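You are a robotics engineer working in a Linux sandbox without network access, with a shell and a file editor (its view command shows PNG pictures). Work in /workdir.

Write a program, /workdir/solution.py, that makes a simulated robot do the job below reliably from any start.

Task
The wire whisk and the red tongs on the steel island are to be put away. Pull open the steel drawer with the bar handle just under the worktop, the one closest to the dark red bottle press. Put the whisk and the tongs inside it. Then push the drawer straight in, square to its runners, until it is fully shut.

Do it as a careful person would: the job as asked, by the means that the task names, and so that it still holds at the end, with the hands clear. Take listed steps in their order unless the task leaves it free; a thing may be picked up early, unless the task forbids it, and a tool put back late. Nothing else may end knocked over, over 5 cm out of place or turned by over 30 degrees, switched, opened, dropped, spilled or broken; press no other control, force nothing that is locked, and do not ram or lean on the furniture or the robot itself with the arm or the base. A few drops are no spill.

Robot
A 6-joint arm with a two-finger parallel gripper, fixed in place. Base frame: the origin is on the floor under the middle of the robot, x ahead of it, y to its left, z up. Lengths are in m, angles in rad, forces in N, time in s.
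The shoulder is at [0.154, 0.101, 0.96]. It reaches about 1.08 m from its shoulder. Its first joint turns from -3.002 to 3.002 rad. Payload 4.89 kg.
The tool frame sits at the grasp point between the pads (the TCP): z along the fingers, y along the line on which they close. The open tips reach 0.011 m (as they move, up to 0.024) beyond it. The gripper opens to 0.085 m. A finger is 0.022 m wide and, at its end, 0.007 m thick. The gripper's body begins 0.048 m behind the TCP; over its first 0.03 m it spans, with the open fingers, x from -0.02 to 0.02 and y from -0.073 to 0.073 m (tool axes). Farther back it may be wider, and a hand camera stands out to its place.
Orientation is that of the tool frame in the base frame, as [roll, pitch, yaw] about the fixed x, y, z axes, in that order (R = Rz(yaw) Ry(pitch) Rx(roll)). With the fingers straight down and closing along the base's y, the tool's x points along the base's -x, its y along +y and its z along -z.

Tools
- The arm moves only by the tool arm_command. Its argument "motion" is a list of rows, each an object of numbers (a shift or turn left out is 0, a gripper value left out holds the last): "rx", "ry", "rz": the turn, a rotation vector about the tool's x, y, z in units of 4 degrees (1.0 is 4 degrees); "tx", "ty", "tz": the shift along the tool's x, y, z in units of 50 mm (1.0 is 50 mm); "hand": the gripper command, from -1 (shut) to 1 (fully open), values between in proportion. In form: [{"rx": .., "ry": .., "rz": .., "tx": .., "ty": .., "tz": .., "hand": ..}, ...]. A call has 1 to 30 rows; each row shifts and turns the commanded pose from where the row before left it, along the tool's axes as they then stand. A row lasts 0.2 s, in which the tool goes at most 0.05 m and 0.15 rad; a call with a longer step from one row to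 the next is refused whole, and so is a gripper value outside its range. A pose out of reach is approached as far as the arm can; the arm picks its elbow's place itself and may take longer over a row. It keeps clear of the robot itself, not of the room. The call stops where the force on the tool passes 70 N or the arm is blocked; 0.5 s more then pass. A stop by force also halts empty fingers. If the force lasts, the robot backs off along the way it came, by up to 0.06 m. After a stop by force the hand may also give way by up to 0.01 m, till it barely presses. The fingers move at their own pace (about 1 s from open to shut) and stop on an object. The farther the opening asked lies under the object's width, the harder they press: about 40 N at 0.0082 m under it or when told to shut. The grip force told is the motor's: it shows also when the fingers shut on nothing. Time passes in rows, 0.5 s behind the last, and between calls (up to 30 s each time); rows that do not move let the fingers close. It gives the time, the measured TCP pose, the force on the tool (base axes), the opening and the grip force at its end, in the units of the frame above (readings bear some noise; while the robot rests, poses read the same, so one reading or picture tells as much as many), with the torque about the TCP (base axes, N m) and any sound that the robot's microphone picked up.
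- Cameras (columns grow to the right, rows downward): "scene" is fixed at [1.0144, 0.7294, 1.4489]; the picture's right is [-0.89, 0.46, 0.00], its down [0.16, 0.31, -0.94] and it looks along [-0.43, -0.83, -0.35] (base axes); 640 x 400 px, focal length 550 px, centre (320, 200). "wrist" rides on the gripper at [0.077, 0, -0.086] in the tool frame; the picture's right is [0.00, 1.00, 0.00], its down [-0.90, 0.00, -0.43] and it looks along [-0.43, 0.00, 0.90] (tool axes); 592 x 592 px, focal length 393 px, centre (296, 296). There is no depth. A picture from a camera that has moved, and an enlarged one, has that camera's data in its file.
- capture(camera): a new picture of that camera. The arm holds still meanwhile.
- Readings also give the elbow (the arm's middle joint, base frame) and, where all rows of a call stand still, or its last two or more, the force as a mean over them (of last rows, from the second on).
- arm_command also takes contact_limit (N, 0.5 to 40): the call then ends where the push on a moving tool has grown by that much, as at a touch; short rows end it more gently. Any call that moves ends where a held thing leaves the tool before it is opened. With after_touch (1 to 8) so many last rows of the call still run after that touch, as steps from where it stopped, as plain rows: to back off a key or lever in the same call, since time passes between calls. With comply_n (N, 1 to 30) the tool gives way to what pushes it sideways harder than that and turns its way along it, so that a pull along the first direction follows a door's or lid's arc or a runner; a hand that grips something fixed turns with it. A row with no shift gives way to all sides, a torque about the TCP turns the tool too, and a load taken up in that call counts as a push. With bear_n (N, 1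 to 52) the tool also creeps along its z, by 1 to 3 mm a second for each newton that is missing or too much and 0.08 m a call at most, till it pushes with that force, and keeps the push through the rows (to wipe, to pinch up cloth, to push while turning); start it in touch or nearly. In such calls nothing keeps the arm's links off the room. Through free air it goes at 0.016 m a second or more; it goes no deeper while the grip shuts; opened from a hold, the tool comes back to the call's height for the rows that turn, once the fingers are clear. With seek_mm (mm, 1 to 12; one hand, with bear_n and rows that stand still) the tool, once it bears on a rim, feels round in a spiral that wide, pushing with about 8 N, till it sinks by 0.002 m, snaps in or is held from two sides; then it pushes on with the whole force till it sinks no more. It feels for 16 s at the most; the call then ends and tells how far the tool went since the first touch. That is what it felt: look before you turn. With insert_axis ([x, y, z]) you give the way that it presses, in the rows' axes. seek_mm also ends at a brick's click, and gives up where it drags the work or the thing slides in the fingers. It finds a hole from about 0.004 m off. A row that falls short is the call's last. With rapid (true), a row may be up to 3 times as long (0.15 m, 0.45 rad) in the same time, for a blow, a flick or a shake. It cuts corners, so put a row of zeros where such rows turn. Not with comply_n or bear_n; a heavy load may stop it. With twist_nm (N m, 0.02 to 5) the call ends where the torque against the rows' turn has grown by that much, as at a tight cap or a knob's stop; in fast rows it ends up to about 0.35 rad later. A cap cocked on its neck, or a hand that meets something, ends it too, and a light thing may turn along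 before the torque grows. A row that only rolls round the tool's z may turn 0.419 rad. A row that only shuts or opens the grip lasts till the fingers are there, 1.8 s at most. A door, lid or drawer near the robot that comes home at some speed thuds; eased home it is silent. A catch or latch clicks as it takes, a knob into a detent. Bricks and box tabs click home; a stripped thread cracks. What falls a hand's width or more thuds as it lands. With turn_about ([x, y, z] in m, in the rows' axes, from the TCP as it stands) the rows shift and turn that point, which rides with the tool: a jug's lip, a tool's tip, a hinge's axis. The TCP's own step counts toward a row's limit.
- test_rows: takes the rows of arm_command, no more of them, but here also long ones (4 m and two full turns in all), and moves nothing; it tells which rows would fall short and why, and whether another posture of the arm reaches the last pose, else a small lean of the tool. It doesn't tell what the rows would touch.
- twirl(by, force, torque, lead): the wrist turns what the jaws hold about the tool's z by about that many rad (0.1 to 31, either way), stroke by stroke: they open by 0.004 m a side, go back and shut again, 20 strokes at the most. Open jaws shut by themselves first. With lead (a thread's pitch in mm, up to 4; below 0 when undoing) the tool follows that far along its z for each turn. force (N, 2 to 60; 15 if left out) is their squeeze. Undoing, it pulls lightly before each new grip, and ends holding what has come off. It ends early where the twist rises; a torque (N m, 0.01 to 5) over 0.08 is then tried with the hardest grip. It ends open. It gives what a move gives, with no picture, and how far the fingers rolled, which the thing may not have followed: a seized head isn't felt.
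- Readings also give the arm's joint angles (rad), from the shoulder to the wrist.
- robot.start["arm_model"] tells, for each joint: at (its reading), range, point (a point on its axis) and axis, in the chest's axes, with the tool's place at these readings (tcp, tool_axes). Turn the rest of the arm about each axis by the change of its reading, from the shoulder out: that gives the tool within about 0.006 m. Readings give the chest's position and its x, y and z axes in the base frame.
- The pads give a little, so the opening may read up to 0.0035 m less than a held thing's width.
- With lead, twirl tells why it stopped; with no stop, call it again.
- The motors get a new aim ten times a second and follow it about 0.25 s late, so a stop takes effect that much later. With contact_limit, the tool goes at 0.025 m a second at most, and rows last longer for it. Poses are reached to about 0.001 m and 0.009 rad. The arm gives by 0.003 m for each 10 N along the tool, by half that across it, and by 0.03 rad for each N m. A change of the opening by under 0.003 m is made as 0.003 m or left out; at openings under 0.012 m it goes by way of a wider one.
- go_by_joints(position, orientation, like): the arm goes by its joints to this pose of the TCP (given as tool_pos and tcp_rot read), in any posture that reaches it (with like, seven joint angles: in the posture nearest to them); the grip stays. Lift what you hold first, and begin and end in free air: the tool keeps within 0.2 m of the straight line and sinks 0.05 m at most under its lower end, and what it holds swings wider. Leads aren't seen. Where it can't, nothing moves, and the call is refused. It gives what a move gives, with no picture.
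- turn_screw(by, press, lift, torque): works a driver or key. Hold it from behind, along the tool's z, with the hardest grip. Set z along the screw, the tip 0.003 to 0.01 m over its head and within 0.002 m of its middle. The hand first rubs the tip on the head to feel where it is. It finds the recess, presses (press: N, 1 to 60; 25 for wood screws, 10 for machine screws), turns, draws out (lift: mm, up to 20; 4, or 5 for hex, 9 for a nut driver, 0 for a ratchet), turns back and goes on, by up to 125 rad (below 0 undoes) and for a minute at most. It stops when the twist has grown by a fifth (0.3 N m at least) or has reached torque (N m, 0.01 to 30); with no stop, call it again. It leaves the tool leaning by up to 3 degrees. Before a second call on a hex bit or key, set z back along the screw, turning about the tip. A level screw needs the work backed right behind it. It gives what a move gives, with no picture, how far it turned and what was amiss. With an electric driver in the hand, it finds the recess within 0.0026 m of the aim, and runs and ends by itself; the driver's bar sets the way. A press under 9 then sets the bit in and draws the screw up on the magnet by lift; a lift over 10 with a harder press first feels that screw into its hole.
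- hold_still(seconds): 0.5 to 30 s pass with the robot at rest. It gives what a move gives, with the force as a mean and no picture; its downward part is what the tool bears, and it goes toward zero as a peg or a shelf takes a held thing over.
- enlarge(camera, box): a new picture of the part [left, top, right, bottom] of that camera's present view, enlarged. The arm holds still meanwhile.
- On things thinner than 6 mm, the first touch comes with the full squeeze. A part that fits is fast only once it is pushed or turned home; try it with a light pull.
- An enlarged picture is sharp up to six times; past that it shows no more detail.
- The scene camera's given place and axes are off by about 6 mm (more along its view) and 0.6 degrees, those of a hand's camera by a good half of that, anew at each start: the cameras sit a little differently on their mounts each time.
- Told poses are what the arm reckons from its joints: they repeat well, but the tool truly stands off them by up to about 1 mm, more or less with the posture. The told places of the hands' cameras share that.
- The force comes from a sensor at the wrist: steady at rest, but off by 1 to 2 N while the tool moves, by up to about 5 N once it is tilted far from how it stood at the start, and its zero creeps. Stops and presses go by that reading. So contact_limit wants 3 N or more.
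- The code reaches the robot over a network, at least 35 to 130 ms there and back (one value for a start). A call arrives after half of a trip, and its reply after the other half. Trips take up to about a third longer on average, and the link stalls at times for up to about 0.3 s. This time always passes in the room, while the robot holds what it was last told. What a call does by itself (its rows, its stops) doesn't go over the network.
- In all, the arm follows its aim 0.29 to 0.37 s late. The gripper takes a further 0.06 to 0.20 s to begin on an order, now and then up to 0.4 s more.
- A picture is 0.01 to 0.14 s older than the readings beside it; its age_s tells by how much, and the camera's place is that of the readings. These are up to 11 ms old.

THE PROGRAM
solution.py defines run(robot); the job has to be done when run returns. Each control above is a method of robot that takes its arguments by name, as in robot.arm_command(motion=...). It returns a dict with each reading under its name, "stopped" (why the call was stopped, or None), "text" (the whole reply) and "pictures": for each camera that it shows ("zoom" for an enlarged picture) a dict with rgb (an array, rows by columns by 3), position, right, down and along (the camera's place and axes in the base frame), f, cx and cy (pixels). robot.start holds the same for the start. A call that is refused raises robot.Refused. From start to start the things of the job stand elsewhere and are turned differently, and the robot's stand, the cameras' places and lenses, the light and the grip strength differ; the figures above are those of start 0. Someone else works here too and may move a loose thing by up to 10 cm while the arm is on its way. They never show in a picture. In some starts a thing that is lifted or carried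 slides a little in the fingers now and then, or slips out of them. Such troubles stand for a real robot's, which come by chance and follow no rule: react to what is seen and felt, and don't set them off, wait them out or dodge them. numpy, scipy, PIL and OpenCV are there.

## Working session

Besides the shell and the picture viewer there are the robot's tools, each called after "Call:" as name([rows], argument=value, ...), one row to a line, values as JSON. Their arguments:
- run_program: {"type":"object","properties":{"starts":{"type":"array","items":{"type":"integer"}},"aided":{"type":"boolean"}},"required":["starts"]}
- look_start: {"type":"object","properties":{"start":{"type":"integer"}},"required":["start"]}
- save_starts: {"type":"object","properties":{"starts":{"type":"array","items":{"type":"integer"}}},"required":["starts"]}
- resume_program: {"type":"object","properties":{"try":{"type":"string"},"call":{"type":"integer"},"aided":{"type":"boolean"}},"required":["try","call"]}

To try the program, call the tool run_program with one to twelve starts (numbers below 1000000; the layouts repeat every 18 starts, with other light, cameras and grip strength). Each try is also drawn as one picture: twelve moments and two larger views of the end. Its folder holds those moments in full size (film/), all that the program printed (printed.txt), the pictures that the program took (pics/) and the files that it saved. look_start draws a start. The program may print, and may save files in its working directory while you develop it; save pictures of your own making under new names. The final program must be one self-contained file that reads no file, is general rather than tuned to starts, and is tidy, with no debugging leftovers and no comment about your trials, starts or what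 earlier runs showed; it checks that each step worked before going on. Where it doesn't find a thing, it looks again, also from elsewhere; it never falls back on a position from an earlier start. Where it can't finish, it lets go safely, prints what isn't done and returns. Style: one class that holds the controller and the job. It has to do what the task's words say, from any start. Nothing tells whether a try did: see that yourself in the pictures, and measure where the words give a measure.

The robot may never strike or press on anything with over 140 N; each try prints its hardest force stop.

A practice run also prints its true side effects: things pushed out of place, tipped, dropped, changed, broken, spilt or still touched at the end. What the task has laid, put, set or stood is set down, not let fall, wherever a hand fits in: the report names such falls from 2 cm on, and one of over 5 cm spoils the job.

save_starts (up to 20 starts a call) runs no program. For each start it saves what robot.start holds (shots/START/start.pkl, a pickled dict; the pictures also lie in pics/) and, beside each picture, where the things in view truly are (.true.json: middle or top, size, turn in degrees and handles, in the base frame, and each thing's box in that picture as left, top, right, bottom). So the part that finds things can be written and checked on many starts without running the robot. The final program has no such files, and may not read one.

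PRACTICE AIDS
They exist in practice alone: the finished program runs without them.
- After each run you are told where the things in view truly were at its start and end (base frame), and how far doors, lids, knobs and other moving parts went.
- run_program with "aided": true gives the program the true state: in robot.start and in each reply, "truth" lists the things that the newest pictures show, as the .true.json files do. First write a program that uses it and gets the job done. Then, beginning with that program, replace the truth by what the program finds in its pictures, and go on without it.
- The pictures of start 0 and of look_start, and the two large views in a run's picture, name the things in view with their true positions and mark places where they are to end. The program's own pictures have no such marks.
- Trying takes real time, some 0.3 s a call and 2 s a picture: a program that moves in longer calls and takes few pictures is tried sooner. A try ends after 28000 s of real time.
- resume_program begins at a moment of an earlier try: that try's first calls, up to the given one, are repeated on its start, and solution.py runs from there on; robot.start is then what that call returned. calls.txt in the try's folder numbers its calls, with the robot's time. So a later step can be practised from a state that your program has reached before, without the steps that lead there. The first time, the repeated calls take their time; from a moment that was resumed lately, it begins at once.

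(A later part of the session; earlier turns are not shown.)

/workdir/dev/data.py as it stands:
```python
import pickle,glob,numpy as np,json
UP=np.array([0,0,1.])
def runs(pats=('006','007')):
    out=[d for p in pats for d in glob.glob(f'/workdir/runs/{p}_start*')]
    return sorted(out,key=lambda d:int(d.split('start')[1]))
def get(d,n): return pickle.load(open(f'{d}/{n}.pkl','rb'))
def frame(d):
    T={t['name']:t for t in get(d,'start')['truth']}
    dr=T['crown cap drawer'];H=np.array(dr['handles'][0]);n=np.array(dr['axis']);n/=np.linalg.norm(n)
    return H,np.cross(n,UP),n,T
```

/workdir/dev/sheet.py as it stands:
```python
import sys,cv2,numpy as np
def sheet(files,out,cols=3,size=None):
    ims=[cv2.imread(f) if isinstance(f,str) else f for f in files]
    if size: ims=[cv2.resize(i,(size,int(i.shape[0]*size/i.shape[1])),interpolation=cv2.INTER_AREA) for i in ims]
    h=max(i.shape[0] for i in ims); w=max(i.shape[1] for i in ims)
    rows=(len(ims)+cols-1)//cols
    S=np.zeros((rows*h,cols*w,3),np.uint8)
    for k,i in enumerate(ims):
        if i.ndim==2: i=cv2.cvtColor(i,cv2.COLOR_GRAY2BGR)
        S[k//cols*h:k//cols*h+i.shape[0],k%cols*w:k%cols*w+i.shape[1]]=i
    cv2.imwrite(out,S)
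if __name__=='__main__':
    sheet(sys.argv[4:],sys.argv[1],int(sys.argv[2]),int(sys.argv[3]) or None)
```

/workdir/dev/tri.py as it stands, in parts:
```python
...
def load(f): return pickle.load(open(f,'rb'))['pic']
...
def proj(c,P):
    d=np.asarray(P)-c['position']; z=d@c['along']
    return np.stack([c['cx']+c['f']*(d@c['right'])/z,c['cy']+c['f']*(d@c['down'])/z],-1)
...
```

```bash
cd /workdir/dev; python3 -c "
from data import *; from tri import proj
from scipy.spatial.transform import Rotation as Rot
import cv2
np.set_printoptions(linewidth=200,suppress=True)
for s in list(range(36)):
    d=pickle.load(open(f'../shots/{s}/start.pkl','rb'));c=d['pictures']['wrist']
    R=Rot.from_euler('xyz',d['tcp_rot']).as_matrix()
    if s<14: print(s,(R.T@(c['position']-d['tool_pos'])).round(3),(R.T@c['along']).round(2),(R.T@c['right']).round(2),c['f'],c['rgb'].shape,d['pictures']['scene']['rgb'].shape)
for d in runs():
    H,u,n,T=frame(d);P=lambda a,o,z: np.array([*(H+a*u+o*n)[:2],z])
    o=d.split('start')[1]+' '
    for c in (get(d,'start')['pictures']['scene'],get(d,'w1')['pic']):
        im=cv2.blur(c['rgb'],(3,3)).astype(float)
        g=im[(im.max(2)<235)&(im.min(2)>50)&(im.max(2)-im.min(2)<0.25*im.max(2))]; wb=np.median(g/g.mean(1,keepdims=True),0)
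        o+=f' wb{wb.round(2)}'
        for p in (P(-0.15,-0.17,0.908),P(-0.15,-0.235,0.96),P(-0.33,-0.21,0.97)):
            x,y=proj(c,p).astype(int); o+=str((im[y,x]/wb).astype(int))
    print(o)
"
```

```text
0 [ 0.076 -0.001 -0.086] [-0.43  0.    0.9 ] [ 0.  1. -0.] 392.7 (592, 592, 3) (400, 640, 3)
1 [ 0.076 -0.001 -0.086] [-0.43  0.    0.9 ] [ 0.  1. -0.] 392.7 (592, 592, 3) (400, 640, 3)
2 [ 0.078 -0.    -0.086] [-0.43  0.    0.9 ] [-0.  1. -0.] 392.7 (592, 592, 3) (400, 640, 3)
3 [ 0.076 -0.    -0.086] [-0.43  0.    0.9 ] [ 0.  1. -0.] 392.7 (592, 592, 3) (400, 640, 3)
4 [ 0.076 -0.001 -0.086] [-0.43 -0.    0.9 ] [-0.  1. -0.] 392.7 (592, 592, 3) (400, 640, 3)
5 [ 0.077 -0.001 -0.086] [-0.43  0.    0.9 ] [ 0.  1. -0.] 392.7 (592, 592, 3) (400, 640, 3)
6 [ 0.077 -0.001 -0.086] [-0.43 -0.    0.9 ] [-0.  1.  0.] 392.7 (592, 592, 3) (400, 640, 3)
7 [ 0.078  0.001 -0.086] [-0.43  0.    0.9 ] [-0.  1. -0.] 392.7 (592, 592, 3) (400, 640, 3)
8 [ 0.077 -0.001 -0.086] [-0.43 -0.    0.9 ] [-0.  1.  0.] 392.7 (592, 592, 3) (400, 640, 3)
9 [ 0.078  0.    -0.086] [-0.43 -0.    0.9 ] [-0.  1.  0.] 392.7 (592, 592, 3) (400, 640, 3)
10 [ 0.076 -0.001 -0.086] [-0.43  0.    0.9 ] [ 0.  1. -0.] 392.7 (592, 592, 3) (400, 640, 3)
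11 [ 0.078  0.001 -0.086] [-0.43  0.    0.9 ] [0. 1. 0.] 392.7 (592, 592, 3) (400, 640, 3)
12 [ 0.076  0.    -0.086] [-0.43 -0.    0.9 ] [-0.  1. -0.] 392.7 (592, 592, 3) (400, 640, 3)
13 [ 0.078  0.001 -0.086] [-0.43  0.    0.9 ] [ 0.  1. -0.] 392.7 (592, 592, 3) (400, 640, 3)
0  wb[1.01 0.99 1.  ][103  57  65][96 44 52][ 95 118  95] wb[1.02 0.98 1.  ][83 56 62][63 20 26][ 79 109  80]
1  wb[0.99 1.01 0.99][107  57  65][132  59  71][124 149 127] wb[0.97 1.01 1.01][98 52 60][119  47  61][ 89 111  92]
2  wb[1.   1.02 0.98][60  9  8][88 41 48][ 99 126 103] wb[1.   1.   0.99][103  67  74][86 31 39][ 92 127  94]
3  wb[1.02 1.   0.97][82 43 49][102  49  55][74 92 76] wb[1.04 1.   0.95][98 54 59][123  49  58][ 93 115  95]
4  wb[1.04 1.   0.96][135  75  82][131  71  79][135 166 135] wb[1.07 1.   0.93][112  75  81][121  48  60][108 146 110]
5  wb[1.03 0.99 0.97][124  73  77][141  80  80][103 128 103] wb[0.99 1.   1.01][121  78  86][139  57  68][114 148 115]
6  wb[1.02 1.   0.97][97 52 59][137  68  77][115 141 115] wb[1.03 1.   0.97][100  57  65][111  44  54][ 83 103  85]
7  wb[1.02 1.02 0.96][80 40 46][64 24 30][104 131 108] wb[1.   1.01 0.99][100  57  64][147  60  72][110 137 113]
8  wb[1.04 1.   0.97][82 52 51][102  55  61][64 94 73] wb[1.06 0.99 0.95][104  71  76][87 34 42][101 139 103]
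9  wb[1.08 1.   0.91][108  60  67][69 31 36][68 88 68] wb[1.09 1.   0.91][102  74  79][54 17 20][100 139  99]
10  wb[1.04 1.01 0.94][118  73  79][112  59  64][ 91 115  89] wb[1.07 1.01 0.92][130  87  94][114  44  54][120 162 120]
11  wb[1.01 1.02 0.97][109  55  62][124  59  68][ 97 122 100] wb[1.06 1.01 0.93][104  70  76][96 36 46][73 92 76]
12  wb[1.02 0.99 0.99][137  87  95][127  61  71][117 145 116] wb[1.03 1.   0.98][108  71  77][93 36 43][101 137 102]
13  wb[1.02 1.01 0.97][103  53  61][70 31 36][130 152 119] wb[1.01 1.   0.98][114  75  82][95 36 45][112 152 113]
14  wb[1.05 1.02 0.93][96 52 57][85 47 48][109  97  78] wb[1.02 1.01 0.96][86 48 55][92 35 42][75 96 78]
15  wb[1.1  0.99 0.91][130  68  77][179  84  97][122 158 129] wb[1.06 1.   0.94][124  74  81][159  67  80][118 146 121]
16  wb[1.06 0.99 0.95][127  71  80][137  60  72][123 149 124] wb[1.04 0.99 0.97][101  66  73][100  38  49][ 99 133 100]
17  wb[1.03 1.02 0.95][99 58 64][104  49  54][ 89 114  89] wb[1.03 1.01 0.96][107  71  77][101  39  46][110 149 111]
27  wb[1.03 1.   0.96][100  60  66][77 40 43][68 89 71] wb[1.04 1.   0.96][87 61 65][45 14 19][ 74 104  73]
```

```bash
cd /workdir/dev; python3 -c "
from data import *; from sheet import sheet
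import cv2
ims=[]
for d in [runs()[i] for i in (0,1,9,14)]:
    E=[]
    for n in ('w0','w1','w2','h1'):
        g=np.log(cv2.GaussianBlur(get(d,n)['pic']['rgb'].astype(np.float32).mean(2),(0,0),0.8)+20)
        E.append(np.hypot(cv2.Sobel(g,-1,1,0),cv2.Sobel(g,-1,0,1))/8)
    e=np.clip(np.min(E,0)*2500,0,255).astype(np.uint8)
    im=get(d,'w0')['pic']['rgb'][330:560,0:200,::-1]
    im=np.clip(255*(im/255.)**0.6,0,255).astype(np.uint8)
    ims+=[cv2.resize(im,None,fx=2,fy=2),cv2.resize(e[330:560,0:200],None,fx=2,fy=2)]
sheet(ims,'../pics/t.png',4)
"
```

```text
(no output)
```

View /workdir/pics/t.png

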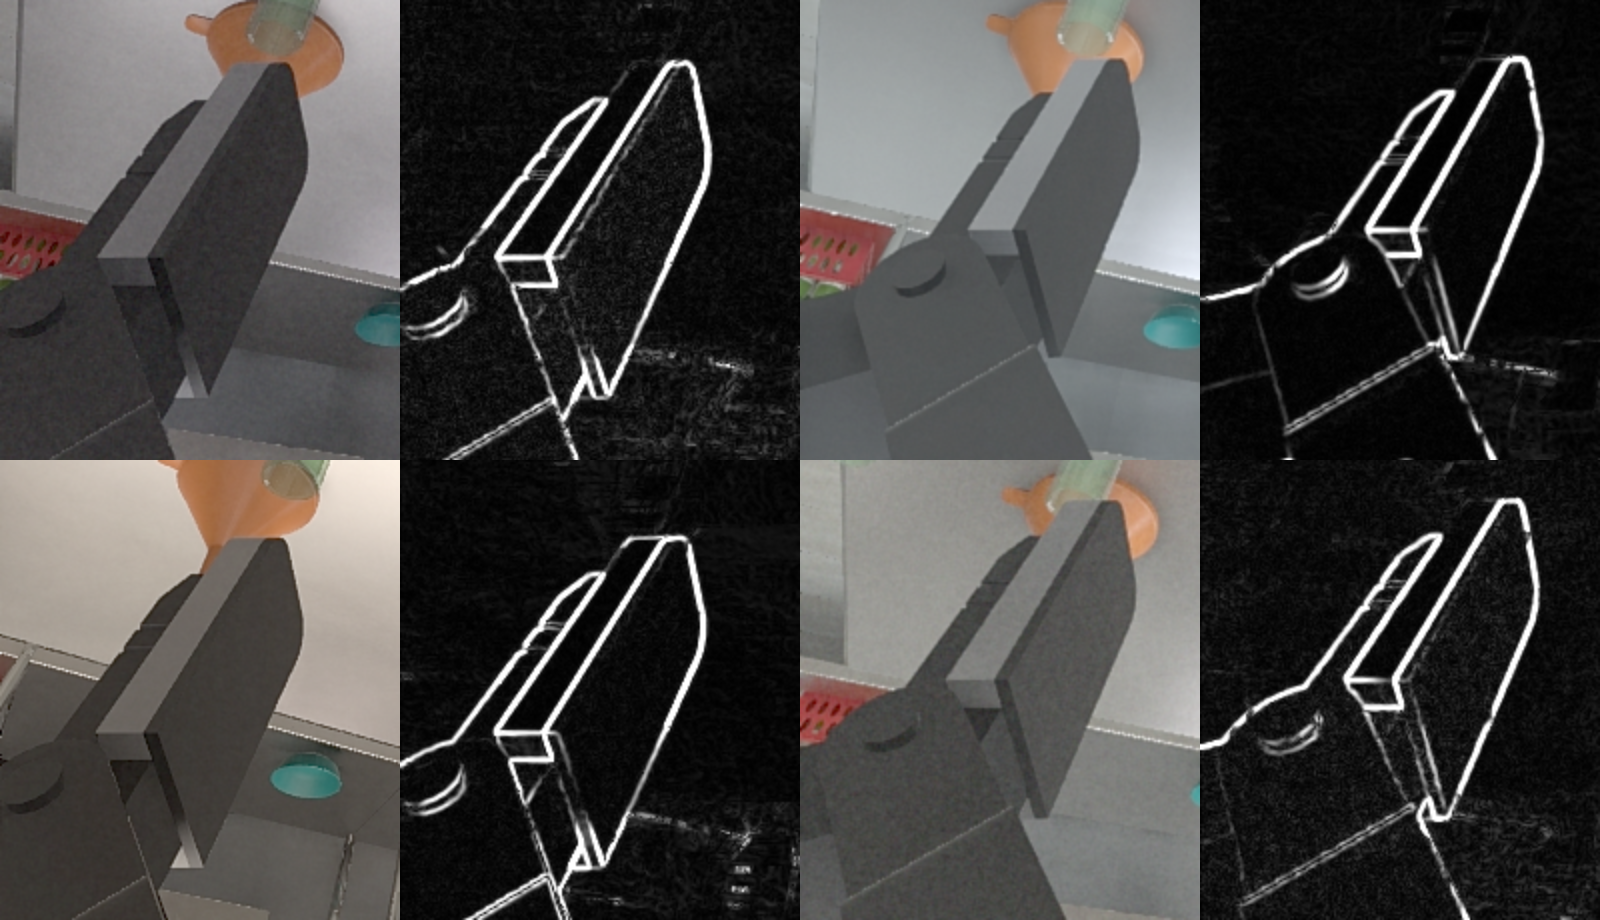

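```bash
cd /workdir/dev; cat > vis.py <<'EOF'
import itertools
from types import SimpleNamespace
import cv2
import numpy as np
from scipy import ndimage
from scipy.spatial.transform import Rotation

UP = np.array([0.0, 0.0, 1.0])
def unit(v):
    return v / np.linalg.norm(v, axis=-1, keepdims=True)
def ramp(x, low, high):
    return np.clip((x - low) / (high - low), 0.0, 1.0)
def grid(*axes):
    return np.stack(np.meshgrid(*axes, indexing="ij"), -1).reshape(-1, len(axes))
def line(a, b, count):
    return np.linspace(np.array(a, float), np.array(b, float), count)
def yawed(yaw):
    return Rotation.from_rotvec(np.multiply.outer(yaw, UP)).as_matrix()
def placed(points, poses):
    poses = np.asarray(poses, float)
    return points @ np.swapaxes(yawed(poses[..., 3]), -1, -2) + poses[..., None, :3]
def template(*parts):
    return (np.vstack([p for p, _ in parts]), np.concatenate([np.full(len(p), w / len(p)) for p, w in parts]))
def mirrored(points):
    return np.vstack([points, points * [1, -1, 1]])

def make_view(picture, opening=None):
    rgb = cv2.GaussianBlur(picture["rgb"].astype(np.float32), (0, 0), 0.7)
    top, low = rgb.max(2), rgb.min(2)
    grey = rgb[(top < 235) & (low > 40) & (top - low < 0.25 * top)]
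    cast = np.median(grey / grey.mean(1, keepdims=True), 0)
    light = np.log(rgb.mean(2) + 25)
    edge = np.hypot(cv2.Sobel(light, -1, 1, 0), cv2.Sobel(light, -1, 0, 1)) / 8
    burnt = ramp(top, 225, 250)
    r, g, b = np.moveaxis(rgb / cast, 2, 0)
    red = (r - g) / (r + g + 20) * (1 - burnt * ramp(low, 150, 200))
    warm = (g - b) / (g + b + 20) * (1 - burnt * ramp(low, 150, 200))
    green = (2 * g - r - b) / (2 * g + r + b + 40)
    not_orange = 1 - ramp(warm, 0.07, 0.14)
    thin_red = cv2.morphologyEx(red, cv2.MORPH_TOPHAT, np.ones((21, 21), np.uint8))
    coloured = np.maximum(ramp(np.abs(red), 0.1, 0.2), ramp(warm, 0.12, 0.22))
    view = SimpleNamespace(
        eye=np.array(picture["position"], float), f=picture["f"],
        axes=np.array([picture["right"], picture["down"], picture["along"]]),
        centre=np.array([picture["cx"], picture["cy"]]) - 0.5,
        edge=edge, rgb=rgb,
        maps=dict(
            maroon=ramp(red, 0.05, 0.16) * not_orange,
            scarlet=ramp(thin_red, 0.04, 0.25) * ramp(red, 0.2, 0.4) * not_orange,
            steel=ramp(edge, 0.015, 0.07) * (1 - cv2.dilate(coloured, np.ones((7, 7), np.uint8))),
            green=ramp(green, 0.025, 0.07) * (1 - ramp(warm, 0.2, 0.3)),
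            yellow=ramp(warm, 0.15, 0.3),
            coloured=coloured))
    view.seen = np.ones(edge.shape, np.float32)
    if opening is not None:
        gap = int(view.f * opening / 2 / 0.125) - 8
        middle = int(view.centre[0])
        view.seen[335:, :] = 0
        view.seen[335:530, middle - gap:middle + gap] = 1
    return view

def project(view, points):
    local = (points - view.eye) @ view.axes.T
    return view.centre + view.f * local[..., :2] / np.maximum(local[..., 2:], 1e-3)
def lookup(image, pixels):
    return ndimage.map_coordinates(image, [pixels[..., 1], pixels[..., 0]], order=1)
def read(views, feature, points):
    total, seen = 0.0, 0.0
    for view in views:
        pixels = project(view, points)
        total = total + lookup(view.maps[feature] * view.seen, pixels)
        seen = seen + lookup(view.seen, pixels)
    return total / np.maximum(seen, 1.0), seen
def climb(score, start, steps, rounds=6):
    best, steps = np.array(start, float), np.array(steps, float)
    moves = grid(*[[0.0, -1.0, 1.0] if step else [0.0] for step in steps])
    for _ in range(rounds):
        for _ in range(6):
            values = score(best + moves * steps)
            best = best + moves[values.argmax()] * steps
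            if values.argmax() == 0:
                break
        steps /= 1.7
    return best, values.max()
def refine(views, feature, model, pose, steps):
    points, weights = model
    return climb(lambda poses: read(views, feature, placed(points, poses))[0] @ weights, pose, steps)
def search(views, feature, model, centre, reach, inside=None, cell=0.0025):
    points, weights = model
    height = np.average(points[:, 2], weights=np.abs(weights))
    span = np.arange(-reach, reach, cell)
    plane = grid(span, span, [0.0]).reshape(len(span), len(span), 3) + centre
    image = read(views, feature, plane + height * UP)[0].astype(np.float32)
    if inside is not None:
        image *= inside(plane)
    image = cv2.GaussianBlur(image, (0, 0), 0.8)
    half = int(np.linalg.norm(points[:, :2], axis=1).max() / cell) + 2
    found = []
    for yaw in np.radians(np.arange(0, 360, 3)):
        kernel = np.zeros((2 * half + 1, 2 * half + 1), np.float32)
        cells = np.rint(points @ yawed(yaw).T / cell).astype(int) + half
        np.add.at(kernel, (cells[:, 0], cells[:, 1]), weights)
        match = cv2.filter2D(image, -1, kernel, borderType=cv2.BORDER_CONSTANT)
        at = np.unravel_index(match.argmax(), match.shape)
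        found.append((match[at], np.r_[plane[at], yaw]))
    found.sort(key=lambda f: -f[0])
    search.found=found
    fits = [refine(views, feature, model, pose, [0.003, 0.003, 0, 0.02]) for _, pose in found[:3]]
    return max(fits, key=lambda f: f[1])

def outline(hx,hy,z,n=14):
    return np.vstack([mirrored(line((-hx,hy,z),(hx,hy,z),n)),line((hx,-hy,z),(hx,hy,z),n),line((-hx,-hy,z),(-hx,hy,z),n)])
# press: origin under the plate's middle, y toward the island's front
BOLTS=grid([-0.055,0.055],[-0.072,0.072],[0.011])
PLATE=template((grid(np.linspace(-0.04,0.04,5),np.linspace(-0.06,0.06,7),[0.008]),0.4),
   (outline(0.067,0.082,0.006),0.6),(outline(0.074,0.089,0.006),-0.4),(outline(0.085,0.1,0.006),-0.3),
   ((BOLTS[:,None]+grid([-0.004,0.004],[-0.004,0.004],[0])).reshape(-1,3),-0.3))
def whisk_model():
    x=np.array([0.0,0.03,0.06,0.09,0.115,0.135,0.15,0.16,0.165]); r=np.array([0.005,0.009,0.016,0.024,0.027,0.025,0.019,0.01,0.0])
    s=np.linspace(0.0,0.163,40); R=np.interp(s,x,r); z=lambda s:0.016+0.1*s
    rim=mirrored(np.c_[s,R,z(s)]); core=np.vstack([np.c_[s,R*k,z(s)] for k in (-0.7,-0.35,0,0.35,0.7)])
    halo=np.vstack([mirrored(np.c_[s,R+d,z(s)]) for d in (0.006,0.012)]+[line((0.173,-0.015,0.03),(0.173,0.015,0.03),8)])
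    side=lambda y:mirrored(line((-0.11,y,0.011),(-0.008,y,0.015),26))
    return template((rim,0.25),(core,0.25),(halo,-0.5),(side(0.0095),0.3),(side(0.005),0.1),(side(0.017),-0.3),(side(0.023),-0.1),
       (line((-0.116,-0.008,0.011),(-0.116,0.008,0.011),5),0.04),(line((-0.135,-0.012,0.011),(-0.135,0.012,0.011),7),-0.04))
WHISK=whisk_model()
def tongs_model(spread=0.115):
    s=np.r_[np.linspace(0.02,0.163,30),np.linspace(0.212,0.26,10)]
    arm=lambda s,d:mirrored(np.c_[s,0.005+spread*s+d,np.full(len(s),0.015)])
    hinge=grid([-0.016,-0.006,0.006],[-0.005,0.005],[0.02])
    return template((arm(s,0),0.9),(hinge,0.1),(arm(s,0.014),-0.4),(arm(s[12:],-0.014),-0.3),(arm(np.linspace(0.175,0.2,6),0),-0.1),(arm(np.linspace(0.28,0.3,6),0),-0.1))
TONGS=tongs_model()
def bar_model():
    def u(half,out,z=0): return np.vstack([line((-half,out,z),(half,out,z),30),line((-half,out,z),(-half,-0.036,z),8),line((half,out,z),(half,-0.036,z),8)])
    ring=np.vstack([u(0.072,0,z) for z in (-0.004,0,0.004)]+[u(0.068,-0.004),u(0.076,0.004)])
    return template((ring,1),(np.vstack([u(0.088,0.012,-0.012),u(0.056,-0.018,0.012)]),-0.6),(grid([-0.11,-0.095,0.095,0.11],[-0.04,-0.02,0],[0]),-0.4))
BAR=bar_model()
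def pad_outline(w):
    y=w/2; face=[(0.011,-0.0265),(0.011,0.011),(-0.011,0.011),(-0.011,-0.0265)]
    return mirrored(np.vstack([line((0.011,y,-0.0265),(0.011,y,0.009),20),line((-0.011,y,-0.0265),(-0.011,y,0.006),20),line((0.011,y,-0.0265),(0.011,y+0.007,-0.0265),6)]))
def locate_column(view,top=0.9):
    feet=grid(np.arange(-0.3,1.3,0.008),np.arange(-1.2,1.2,0.008),[top]); feet=feet[np.hypot(feet[:,0],feet[:,1])<1.3]
    def mean(pts): return read([view],'maroon',feet[:,None]+pts)[0].mean(1)
    post=np.outer([0.02,0.04,0.06,0.08,0.15,0.17,0.19,0.21,0.23],UP); side=view.axes[0]*0.04
    sc=mean(post)-mean(np.vstack([post+side,post-side]))+0.3*mean(np.array([side,-side])+0.008*UP)-0.3*mean(np.outer([-0.06,-0.08],UP))
    return feet[sc.argmax()],sc.max()
EOF
cat > t1.py <<'EOF'
from vis import *; from data import *
import time
for s in list(range(36))+[45,63]:
    d=pickle.load(open(f'../shots/{s}/start.pkl','rb'))
    dr=json.load(open(f'../shots/{s}/pics/000_scene.true.json'))['things'][0]
    H=np.array(dr['handles'][0]);n=unit(np.array(dr['axis']));u=np.cross(n,UP)
    t=time.time();p,sc=locate_column(make_view(d['pictures']['scene']))
    print(s,(p-(H-0.15*u-0.245*n))[:2].round(3),round(sc,2),end=' | ')
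print(time.time()-t)
EOF
python3 t1.py
cat > t2.py <<'EOF'
from vis import *; from data import *
from sheet import sheet
ims=[];O=[]
for d in runs():
    V=[make_view(get(d,n)['pic'],0.085) for n in('w0','w1','w2','h1')]
    e=np.minimum(np.min([v.edge for v in V],0),0.05)/0.05; e=cv2.GaussianBlur(e,(0,0),1.0)
    r=get(d,'h1'); pts=pad_outline(r['w'])
    sc=lambda off: lookup(e,project(V[-1],(pts-off[:,None])@r['R'].T+r['p'])).mean(1)
    G=grid(np.arange(-0.012,0.0121,0.0008),np.arange(-0.01,0.0101,0.0008),np.arange(-0.018,0.0181,0.001))
    o,v=climb(sc,G[sc(G).argmax()],[0.0005]*3); O.append(o)
    print(d[-7:],(o*1000).round(1),round(v,2))
    im=cv2.cvtColor((e*255).astype(np.uint8),cv2.COLOR_GRAY2BGR)
    im=cv2.resize(im,None,fx=2,fy=2)
    for p in project(V[-1],(pts-o)@r['R'].T+r['p']): cv2.circle(im,tuple(((p+0.5)*2).astype(int).tolist()),2,(0,0,255),-1)
    ims.append(np.hstack([im[660:1120,40:340],im[660:1120,844:1144]]))
print(np.mean(O,0),np.std(O,0))
sheet(ims[:3],'../pics/t.png',3)
EOF
python3 t2.py
```

```text
0 [-0.012  0.019] 1.18 | 1 [-0.002  0.086] 1.06 | 2 [-0.036 -0.061] 1.15 | 3 [ 0.003 -0.054] 1.12 | 4 [0.012 0.041] 1.2 | 5 [0.011 0.018] 1.2 | 6 [0.028 0.073] 1.15 | 7 [0.002 0.058] 1.12 | 8 [-0.014 -0.07 ] 1.22 | 9 [ 0.006 -0.104] 1.28 | 10 [ 0.018 -0.038] 1.3 | 11 [-0.143  0.088] 1.1 | 12 [-0.018  0.006] 1.24 | 13 [-0.013  0.002] 1.1 | 14 [0.002 0.066] 1.18 | 15 [-0.045  0.026] 1.21 | 16 [0.006 0.094] 1.07 | 17 [-0.013  0.066] 1.23 | 18 [-0.028 -0.005] 0.99 | 19 [-0.026  0.102] 0.96 | 20 [ 0.028 -0.029] 1.06 | 21 [0.003 0.018] 1.15 | 22 [0.028 0.001] 1.16 | 23 [-0.013  0.082] 0.99 | 24 [-0.036 -0.055] 1.27 | 25 [-0.006 -0.038] 1.17 | 26 [-0.03  0.01] 1.27 | 27 [-0.034  0.072] 1.19 | 28 [0.026 0.05 ] 1.22 | 29 [-0.103  0.072] 1.01 | 30 [ 0.038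 -0.05 ] 1.2 | 31 [ 0.003 -0.022] 1.26 | 32 [-0.006 -0.046] 1.18 | 33 [-0.061  0.05 ] 1.09 | 34 [-0.01   0.014] 1.1 | 35 [ 0.011 -0.014] 1.15 | 45 [ 0.022 -0.016] 1.21 | 63 [ 0.062 -0.096] 1.21 | 0.17777299880981445
_start0 [-0.6  0.3  0.8] 0.72
_start1 [ 3.7 -0.2 -6.8] 0.66
_start2 [ 2.  -4.6  1.2] 0.68
_start3 [-4.3 -0.7  1. ] 0.76
_start4 [ 3.7  0.4 -6.9] 0.76
_start5 [ 3.2  6.1 -1.9] 0.78
_start6 [ 4.2  1.4 -3.5] 0.73
_start7 [ 0.2  0.1 -0.8] 0.75
_start8 [ 2.8 -0.3 -2. ] 0.66
_start9 [-5.4  0.6  6.1] 0.58
start10 [ 2.4  1.9 -2.2] 0.68
start11 [-3.7 -1.4 -0.4] 0.71
start12 [-5.   2.9  4.8] 0.7
start13 [-3.8  1.9  3.7] 0.71
start14 [-4.1 -1.9 -1.4] 0.74
start15 [ 4.3 -1.3 -4. ] 0.91
start16 [ 4.  -3.6 -1.8] 0.63
start17 [0.9 3.5 1.6] 0.71
start27 [ 4.1 -3.4  2.5] 0.59
[ 4.63474190e-04  9.37818349e-05 -5.27706348e-04] [0.00355479 0.00252723 0.00340708]
```

View /workdir/pics/t.png

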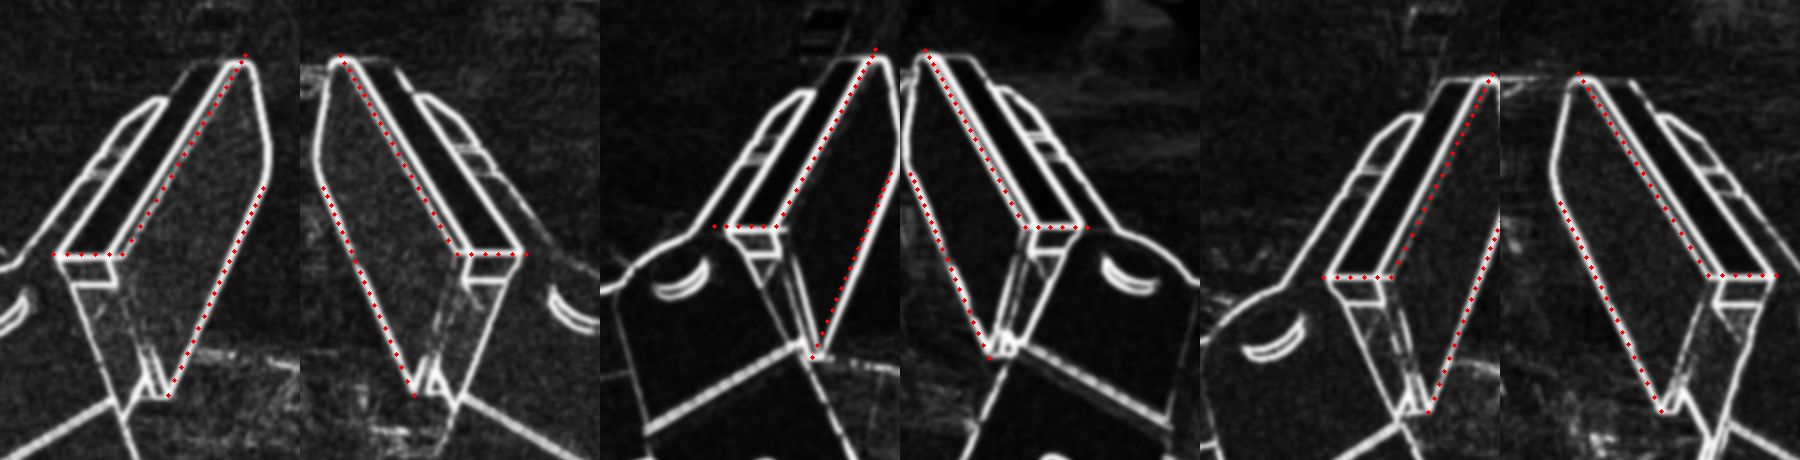

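```bash
cd /workdir/dev; cat >> vis.py <<'EOF'
def pad_outline(w):
    y=w/2
    return mirrored(np.vstack([line((0.011,y+0.0013,-0.0265),(0.011,y+0.0013,0.008),16),line((0.011,y+0.007,-0.0265),(0.011,y+0.007,-0.004),10),
       line((-0.011,y,-0.0265),(-0.011,y,0.006),20),line((0.011,y+0.0013,-0.0265),(0.011,y+0.007,-0.0265),6)]))
def mount(V,r):
    e=np.minimum(np.min([v.edge for v in V],0),0.05)/0.05; e=cv2.GaussianBlur(e,(0,0),1.0)
    pts=pad_outline(r['w'])
    sc=lambda off: lookup(e,project(V[-1],(pts-off[:,None])@r['R'].T+r['p'])).mean(1)
    s=np.arange(-0.012,0.0121,0.0008); G=grid(s,s,1.3*s)
    return climb(sc,G[sc(G).argmax()],[0.0005]*3)
EOF
cat > t3.py <<'EOF'
from vis import *; from data import *
import time,sys
np.set_printoptions(linewidth=200,suppress=True)
wrap=lambda a:(a+180)%360-180
E={k:[] for k in('press','bar','whisk','tongs')}
for d in runs():
    H,u,n,T=frame(d);F=np.array([u,n,UP]);y0=np.arctan2(u[1],u[0])
    Rr={k:get(d,k) for k in('w0','w1','w2','h1','h2')}
    V={k:make_view(r['pic'],0.085) for k,r in Rr.items()}
    o,v=mount([V[k] for k in('w0','w1','w2')],Rr['w2'])
    if 'nocal' not in sys.argv:
        for k in V: V[k].eye+=Rr[k]['R']@o
    t=time.time()
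    foot,_=locate_column(make_view(get(d,'start')['pictures']['scene']))
    p,s0=search([V['w0']],'maroon',PLATE,foot,0.35)
    if (yawed(p[3])[:,1]@p[:3])>0: p[3]+=np.pi
    p,s1=refine([V['w0'],V['w1'],V['w2']],'maroon',PLATE,p,[0.003,0.003,0.003,0.02])
    def err(p,c,y): return np.r_[F@(p[:3]-c)*1000,wrap(np.degrees(p[3]-y))]
    E['press'].append(err(p,np.r_[(H-0.15*u-0.195*n)[:2],0.9],y0))
    G=placed(grid(np.arange(-0.35,0.35,0.006),np.arange(0.15,0.25,0.02),np.arange(-0.25,-0.05,0.005)),p)
    G=np.c_[G,np.full(len(G),p[3])]
    sc=read([V['h1']],'steel',placed(BAR[0],G))[0]@BAR[1]
    b=G[sc.argmax()]
    # two views: slide along the first view's line of sight
    G=b+np.c_[np.outer(np.arange(-0.08,0.08,0.003),unit(b[:3]-V['h1'].eye)),np.zeros(54)]
    vs=[V['h1'],V['h2']]
    b=G[(read(vs,'steel',placed(BAR[0],G))[0]@BAR[1]).argmax()]
    b,s2=refine(vs,'steel',BAR,b,[0.002,0.002,0.002,0])
    E['bar'].append(err(b,H,y0))
    c=placed(np.array([[0.1,-0.03,0]]),p)[0]
    ins=lambda P:((P-p[:3])@yawed(p[3])[:,1])<0.16
    vs=[V['w1'],V['w2']]
    w,s3=search(vs,'steel',WHISK,c,0.42,ins); alt=max(s for s,q in search.found if np.linalg.norm(q[:2]-w[:2])>0.04 or abs(wrap(np.degrees(q[3]-w[3])))>40); b3=search.found[0][0]
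    y=np.radians(T['whisk']['yaw']);E['whisk'].append(err(w,np.r_[T['whisk']['centre'][:2],0.9]+yawed(y)@[-0.023,0,0],y))
    g,s4=search(vs,'scarlet',TONGS,c,0.42,ins); alt2=max(s for s,q in search.found if np.linalg.norm(q[:2]-g[:2])>0.1 or abs(wrap(np.degrees(q[3]-g[3])))>40)
    y=np.radians(T['tongs']['yaw']);E['tongs'].append(err(g,np.r_[T['tongs']['centre'][:2],0.9]+yawed(y)@[-0.126,-0.016,0],y))
    print(d[-7:],f'cal {v:.2f} press {s0:.2f} {s1:.2f}',E['press'][-1].round(1),f'bar {sc.max():.2f} {s2:.2f}',E['bar'][-1][:3].round(1),f'wh {s3:.2f} ({b3:.2f} {alt:.2f})',E['whisk'][-1][[0,1,3]].round(1),f'to {s4:.2f} ({alt2:.2f})',E['tongs'][-1][[0,1,3]].round(1))
for k in E: print(k,np.mean(E[k],0).round(1),np.std(E[k],0).round(1))
print(time.time()-t)
EOF
python3 t3.py; python3 t3.py nocal | tail -5
```

```text
_start0 cal 0.83 press 0.65 0.65 [3.7 1.8 0.7 0.4] bar 0.91 0.88 [  0.2 -10.4  -5.1] wh 0.57 (0.44 0.29) [2.3 4.  0.7] to 0.88 (0.21) [0.8 5.5 0.1]
_start1 cal 0.86 press 0.70 0.68 [ 0.5  1.1  0.7 -0.2] bar 0.81 0.83 [ -0.7 -11.8  -6.5] wh 0.54 (0.37 0.28) [-1.9 -4.6  0.1] to 0.91 (0.27) [-3.3 -6.2  0.1]
_start2 cal 0.79 press 0.70 0.67 [ 4.3  1.3 -0.2  0.2] bar 0.91 0.85 [-0.5 -9.1 -6.6] wh 0.47 (0.42 0.28) [3.6 0.5 0.5] to 0.91 (0.24) [-1.1 -6.3  0.1]
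_start3 cal 0.89 press 0.69 0.67 [ 4.5  0.9  1.5 -0.2] bar 0.82 0.79 [-3.5 -5.6  0.6] wh 0.57 (0.40 0.28) [ 3.1 -0.9  1.5] to 0.89 (0.25) [-1.2 -6.9  0.2]
_start4 cal 0.84 press 0.68 0.68 [ 3.7 -0.3  2.7 -0.1] bar 0.82 0.86 [ -0.2 -10.5  -3.2] wh 0.57 (0.42 0.30) [1.5 1.8 1. ] to 0.89 (0.33) [-2.5 -7.6  0.3]
_start5 cal 0.89 press 0.66 0.65 [ 4.   1.  -0.6 -0.3] bar 0.78 0.77 [-3.  -7.6 -3. ] wh 0.48 (0.39 0.27) [ 2.5 -4.3  0.8] to 0.79 (0.27) [-2.6 -6.5 -0.3]
_start6 cal 0.85 press 0.70 0.69 [2.1 0.6 0.8 0.2] bar 0.84 0.86 [  0.9 -12.8  -7.5] wh 0.51 (0.40 0.27) [-3.2 -6.8  1.6] to 0.88 (0.27) [-2.1 -6.6  0.2]
_start7 cal 0.86 press 0.72 0.67 [7.  5.9 1.2 0.7] bar 0.79 0.80 [ 2.3 -4.3 -2.1] wh 0.56 (0.42 0.29) [5.  4.7 2.2] to 0.89 (0.27) [6.4 1.1 0.7]
_start8 cal 0.84 press 0.66 0.64 [4.9 0.6 1.5 0. ] bar 0.82 0.73 [-1.4  2.4  6.4] wh 0.61 (0.47 0.33) [ 2.5 -0.8  0.6] to 0.85 (0.23) [-1.5 -6.2  0.2]
_start9 cal 0.79 press 0.60 0.58 [ 3.4  2.5  0.7 -0.2] bar 0.88 0.85 [ 1.  -3.3 -2. ] wh 0.61 (0.49 0.32) [2.8 5.9 0.6] to 0.63 (0.27) [-6.4  5.8 -1.7]
start10 cal 0.83 press 0.68 0.66 [3.7 1.8 2.7 0. ] bar 0.82 0.80 [ 0.3 -1.7  3.3] wh 0.61 (0.46 0.31) [0.8 2.7 0.2] to 0.83 (0.28) [ 1.8  4.7 -0.7]
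start11 cal 0.83 press 0.64 0.65 [ 3.   2.  -1.3  1. ] bar 0.83 0.87 [  2.  -12.5  -8.4] wh 0.57 (0.45 0.31) [2.7 5.8 1.2] to 0.69 (0.18) [0.4 6.7 0.3]
start12 cal 0.83 press 0.71 0.68 [1.6 1.5 0.6 0.1] bar 0.84 0.83 [ -0.9 -15.2  -9.4] wh 0.54 (0.42 0.28) [0.5 2.5 0.4] to 0.82 (0.25) [-3.4 -4.3 -0.2]
start13 cal 0.86 press 0.70 0.69 [ 5.6  2.8  1.2 -0.1] bar 0.86 0.81 [-0.2 -3.1 -2. ] wh 0.58 (0.46 0.32) [2.9 5.  0.7] to 0.85 (0.23) [ 0.5 -4.5  0.3]
start14 cal 0.87 press 0.71 0.72 [ 4.   0.9  1.9 -0.1] bar 0.87 0.81 [ 0.9 -5.6 -1.2] wh 0.47 (0.40 0.29) [1.1 2.4 0.7] to 0.87 (0.25) [0.4 3.4 0.3]
start15 cal 0.94 press 0.65 0.66 [ 4.8  0.8 -2.   0.2] bar 0.73 0.75 [ 1.4 -5.2 -1.3] wh 0.50 (0.38 0.28) [-0.3 -7.  -0. ] to 0.84 (0.26) [ 1.  -3.9  0.4]
start16 cal 0.81 press 0.70 0.67 [ 1.8 -1.   3.7  0.3] bar 0.86 0.78 [-4.1 -2.3  2.2] wh 0.53 (0.43 0.30) [0.1 4.4 0.5] to 0.90 (0.24) [-1.8 -8.9  0.4]
start17 cal 0.85 press 0.67 0.65 [ 3.5  1.2  1.4 -0.7] bar 0.87 0.82 [ 1.1 -8.1 -6.2] wh 0.55 (0.45 0.28) [ 1.   2.9 -0.2] to 0.84 (0.24) [-3.4 -6.9 -0.4]
start27 cal 0.82 press 0.60 0.60 [ 4.1  0.5  0.8 -0.1] bar 0.88 0.86 [-0.5 -4.3 -1.9] wh 0.59 (0.48 0.32) [2.8 1.7 0.4] to 0.69 (0.28) [-6.1 -6.3  0.9]
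press [3.7 1.4 1.  0.1] [1.4 1.4 1.3 0.4]
bar [-0.3 -6.9 -2.8  0.1] [1.7 4.4 4.  0.4]
whisk [1.6 1.  1.  0.7] [1.9 4.  1.3 0.6]
tongs [-1.3 -2.8  1.   0.1] [2.9 5.2 1.3 0.5]
2.8710784912109375
press [3.7 0.2 0.4 0. ] [2.9 3.9 2.8 0.4]
bar [ 0.4 -6.  -1.9  0. ] [2.3 9.8 8.5 0.4]
whisk [1.  0.6 0.4 0.8] [3.4 6.4 2.8 0.6]
tongs [-1.2 -3.9  0.4  0.1] [3.7 6.8 2.8 0.5]
2.8114991188049316
```

```bash
cd /workdir/dev; cat > t4.py <<'EOF'
from vis import *; from data import *
from sheet import sheet
np.set_printoptions(linewidth=200,suppress=True)
acc={};E={}
def u_(half,out,z=0): return np.vstack([line((-half,out,z),(half,out,z),30),line((-half,out,z),(-half,-0.036,z),8),line((half,out,z),(half,-0.036,z),8)])
for d in runs():
    H,u,n,T=frame(d);F=np.array([u,n,UP]);y0=np.arctan2(u[1],u[0])
    Rr={k:get(d,k) for k in('w0','w1','w2','h1','h2','d1','d2')}
    V={k:make_view(r['pic'],0.085) for k,r in Rr.items()}
    o,v=mount([V[k] for k in('w0','w1','w2')],Rr['w2'])
    for k in V: V[k].eye+=Rr[k]['R']@o
    for ks in (('h1','w2'),('h1','h2','w2'),('h1','w1','w2'),('h1','h2','w2','w1')):
        b,s=refine([V[k] for k in ks],'steel',BAR,np.r_[H+0.006*n+0.004*UP,y0],[0.003,0.003,0.003,0])
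        E.setdefault(ks,[]).append(np.r_[F@(b[:3]-H)*1000,s])
    def rect(k,o,ex,ey):
        P=o+np.arange(500)[None,:,None]*0.001*ex+np.arange(500)[:,None,None]*0.001*ey
        px=project(V[k],P).astype(np.float32); return cv2.remap(V[k].rgb,px[...,0],px[...,1],1)
    H0=np.r_[H[:2],0]
    slid=[t for t in Rr['d1']['truth'] if 'cap drawer' in t['name']][0]['now']
    for name,im in (('plate',rect('w1',H0-0.4*u+0.05*n+0.908*UP,u,-n)),('front',rect('h1',H0-0.25*u-0.04*n+1.0*UP,u,-UP)),
       ('floor',rect('d1',H0-0.25*u+(slid+0.0)*n+0.699*UP,u,-n)),('rim',rect('d1',H0-0.25*u+(slid+0.0)*n+0.80*UP,u,-n)),('floor2',rect('d2',H0-0.25*u+(slid+0.0)*n+0.699*UP,u,-n)),('rim2',rect('d2',H0-0.25*u+(slid+0.0)*n+0.80*UP,u,-n))):
        acc.setdefault(name,[]).append(im)
for k in E: print(k,np.mean(E[k],0).round(2),np.std(E[k],0).round(2),np.abs(E[k]).max(0).round(1))
ims=[]
for k in acc:
    im=np.clip(np.mean(acc[k],0)[:,:,::-1]*1.3,0,255).astype(np.uint8).copy()
    for j in range(0,500,50):
        for i in range(0,500,50): cv2.drawMarker(im,(i,j),(0,255,255),cv2.MARKER_CROSS,7)
    ims.append(im)
sheet(ims,'../pics/t.png',3)
EOF
python3 t4.py
```

```text
('h1', 'w2') [ 0.01 -1.73  1.39  0.79] [2.   1.87 1.73 0.04] [3.5 4.9 3.6 0.9]
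('h1', 'h2', 'w2') [-0.32 -3.03 -0.38  0.77] [1.77 1.89 1.54 0.04] [3.8 5.6 4.4 0.8]
('h1', 'w1', 'w2') [-0.72 -1.78  0.49  0.76] [1.49 1.88 1.45 0.05] [3.3 5.1 3.5 0.8]
('h1', 'h2', 'w2', 'w1') [-0.51 -2.16 -0.77  0.75] [1.8  1.82 2.02 0.04] [3.7 5.2 4.6 0.8]
```

View /workdir/pics/t.png

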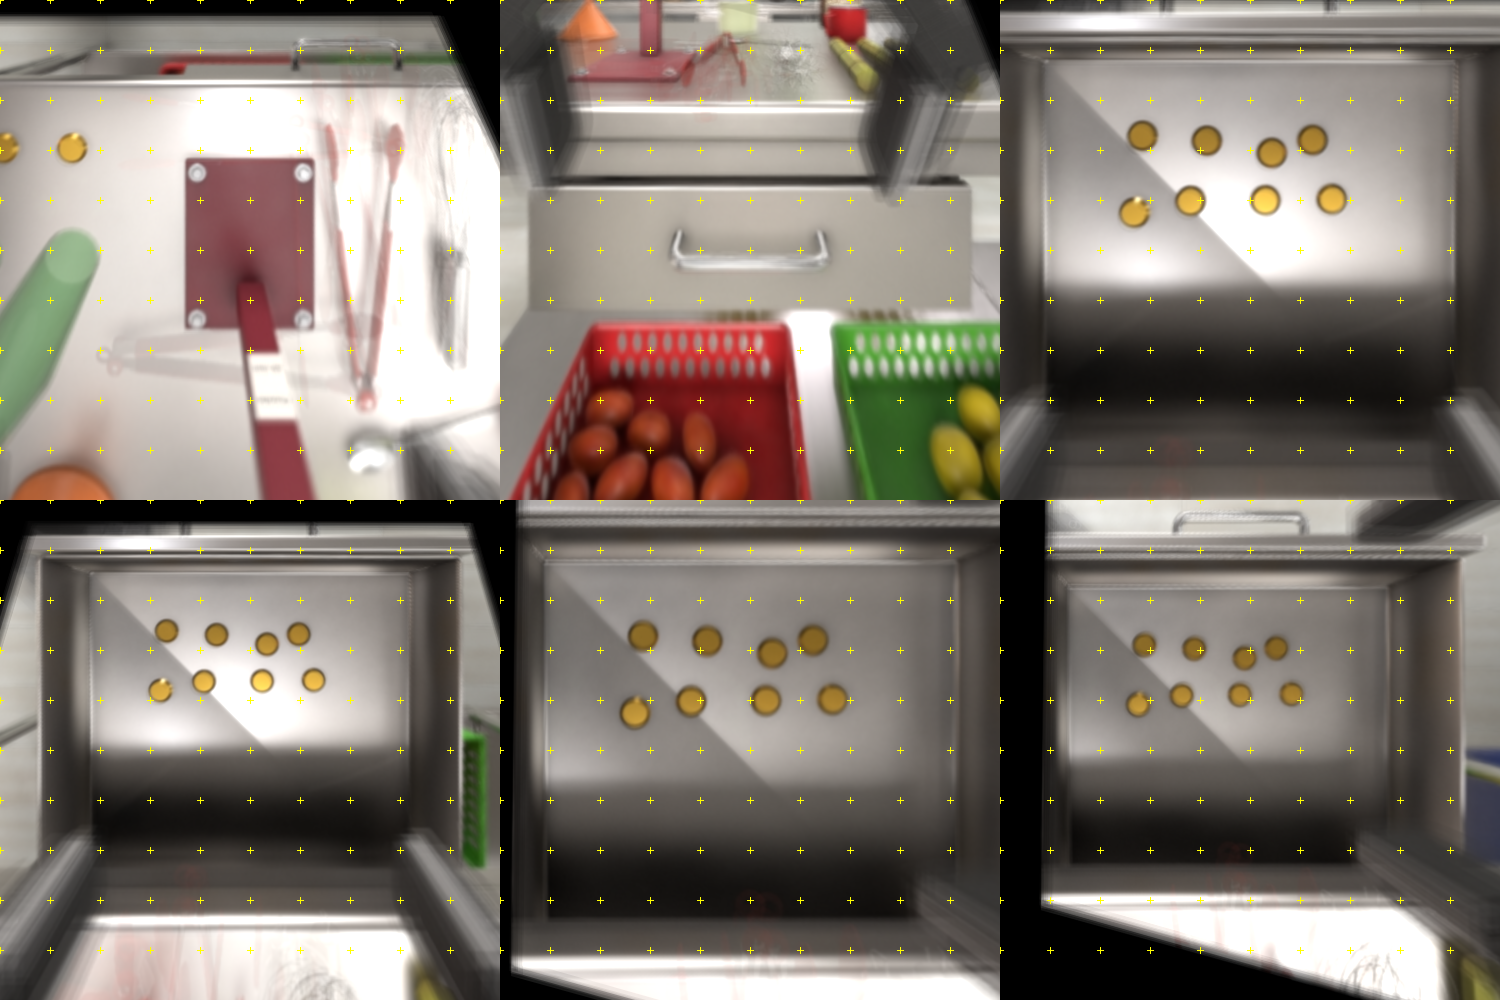

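```bash
cd /workdir/dev; cat > t5.py <<'EOF'
from vis import *; from data import *
from sheet import sheet
ims=[]
for s in (3,14,7,5):
    d=pickle.load(open(f'../shots/{s}/start.pkl','rb'));v=make_view(d['pictures']['scene'])
    im=cv2.resize(d['pictures']['scene']['rgb'][:,:,::-1],None,fx=2,fy=2)
    for x,c in ((-0.15,(0,255,0)),(-0.2,(0,0,255)),(-0.25,(255,0,0))):
        for z in np.arange(0.8,1.8,0.1): cv2.circle(im,tuple((project(v,np.array([x,0,z]))*2).astype(int).tolist()),2,c,-1)
    x=int(project(v,np.array([0,0,1.]))[0]*2);x=min(x-120,1280-400)
    ims.append(im[:600,x:x+400])
for d in [runs()[i] for i in (1,9,10,14)]:
    H,u,n,T=frame(d);F=np.array([u,n,UP]);O=np.r_[(H-0.15*u-0.195*n)[:2],0.9]
    Rr={k:get(d,k) for k in('w0','w1','w2')}
    V=[make_view(r['pic'],0.085) for k,r in Rr.items()]
    X,Y,Z=np.arange(-0.4,0.6,0.01),np.arange(-0.5,0.15,0.01),np.arange(0.005,0.26,0.01)
    G=grid(X,Y,Z);out=[]
    for f in ('green','yellow','maroon'):
        m,seen=read(V,f,G@F+O); occ=((m>0.75)&(seen>1.5)).reshape(len(X),len(Y),len(Z))
        occ=np.cumprod(occ,2); out.append(occ.sum(2).T[::-1])
    im=np.clip(np.dstack([out[1],out[0],out[2]])*12+(np.dstack([out[1],out[0],out[2]])>0)*50,0,255).astype(np.uint8)
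    print(d[-7:],[ (int(out[k].max())) for k in range(3)])
    ims.append(cv2.resize(im,None,fx=4,fy=4,interpolation=0))
sheet(ims[:4],'../pics/a.png',4);sheet(ims[4:],'../pics/b.png',4)
cv2.imwrite('../pics/t.png',np.vstack([cv2.imread('../pics/a.png'),cv2.imread('../pics/b.png')]))
EOF
python3 t5.py
```

```text
_start1 [16, 4, 11]
_start9 [17, 4, 11]
start10 [16, 4, 12]
start14 [17, 5, 12]
```

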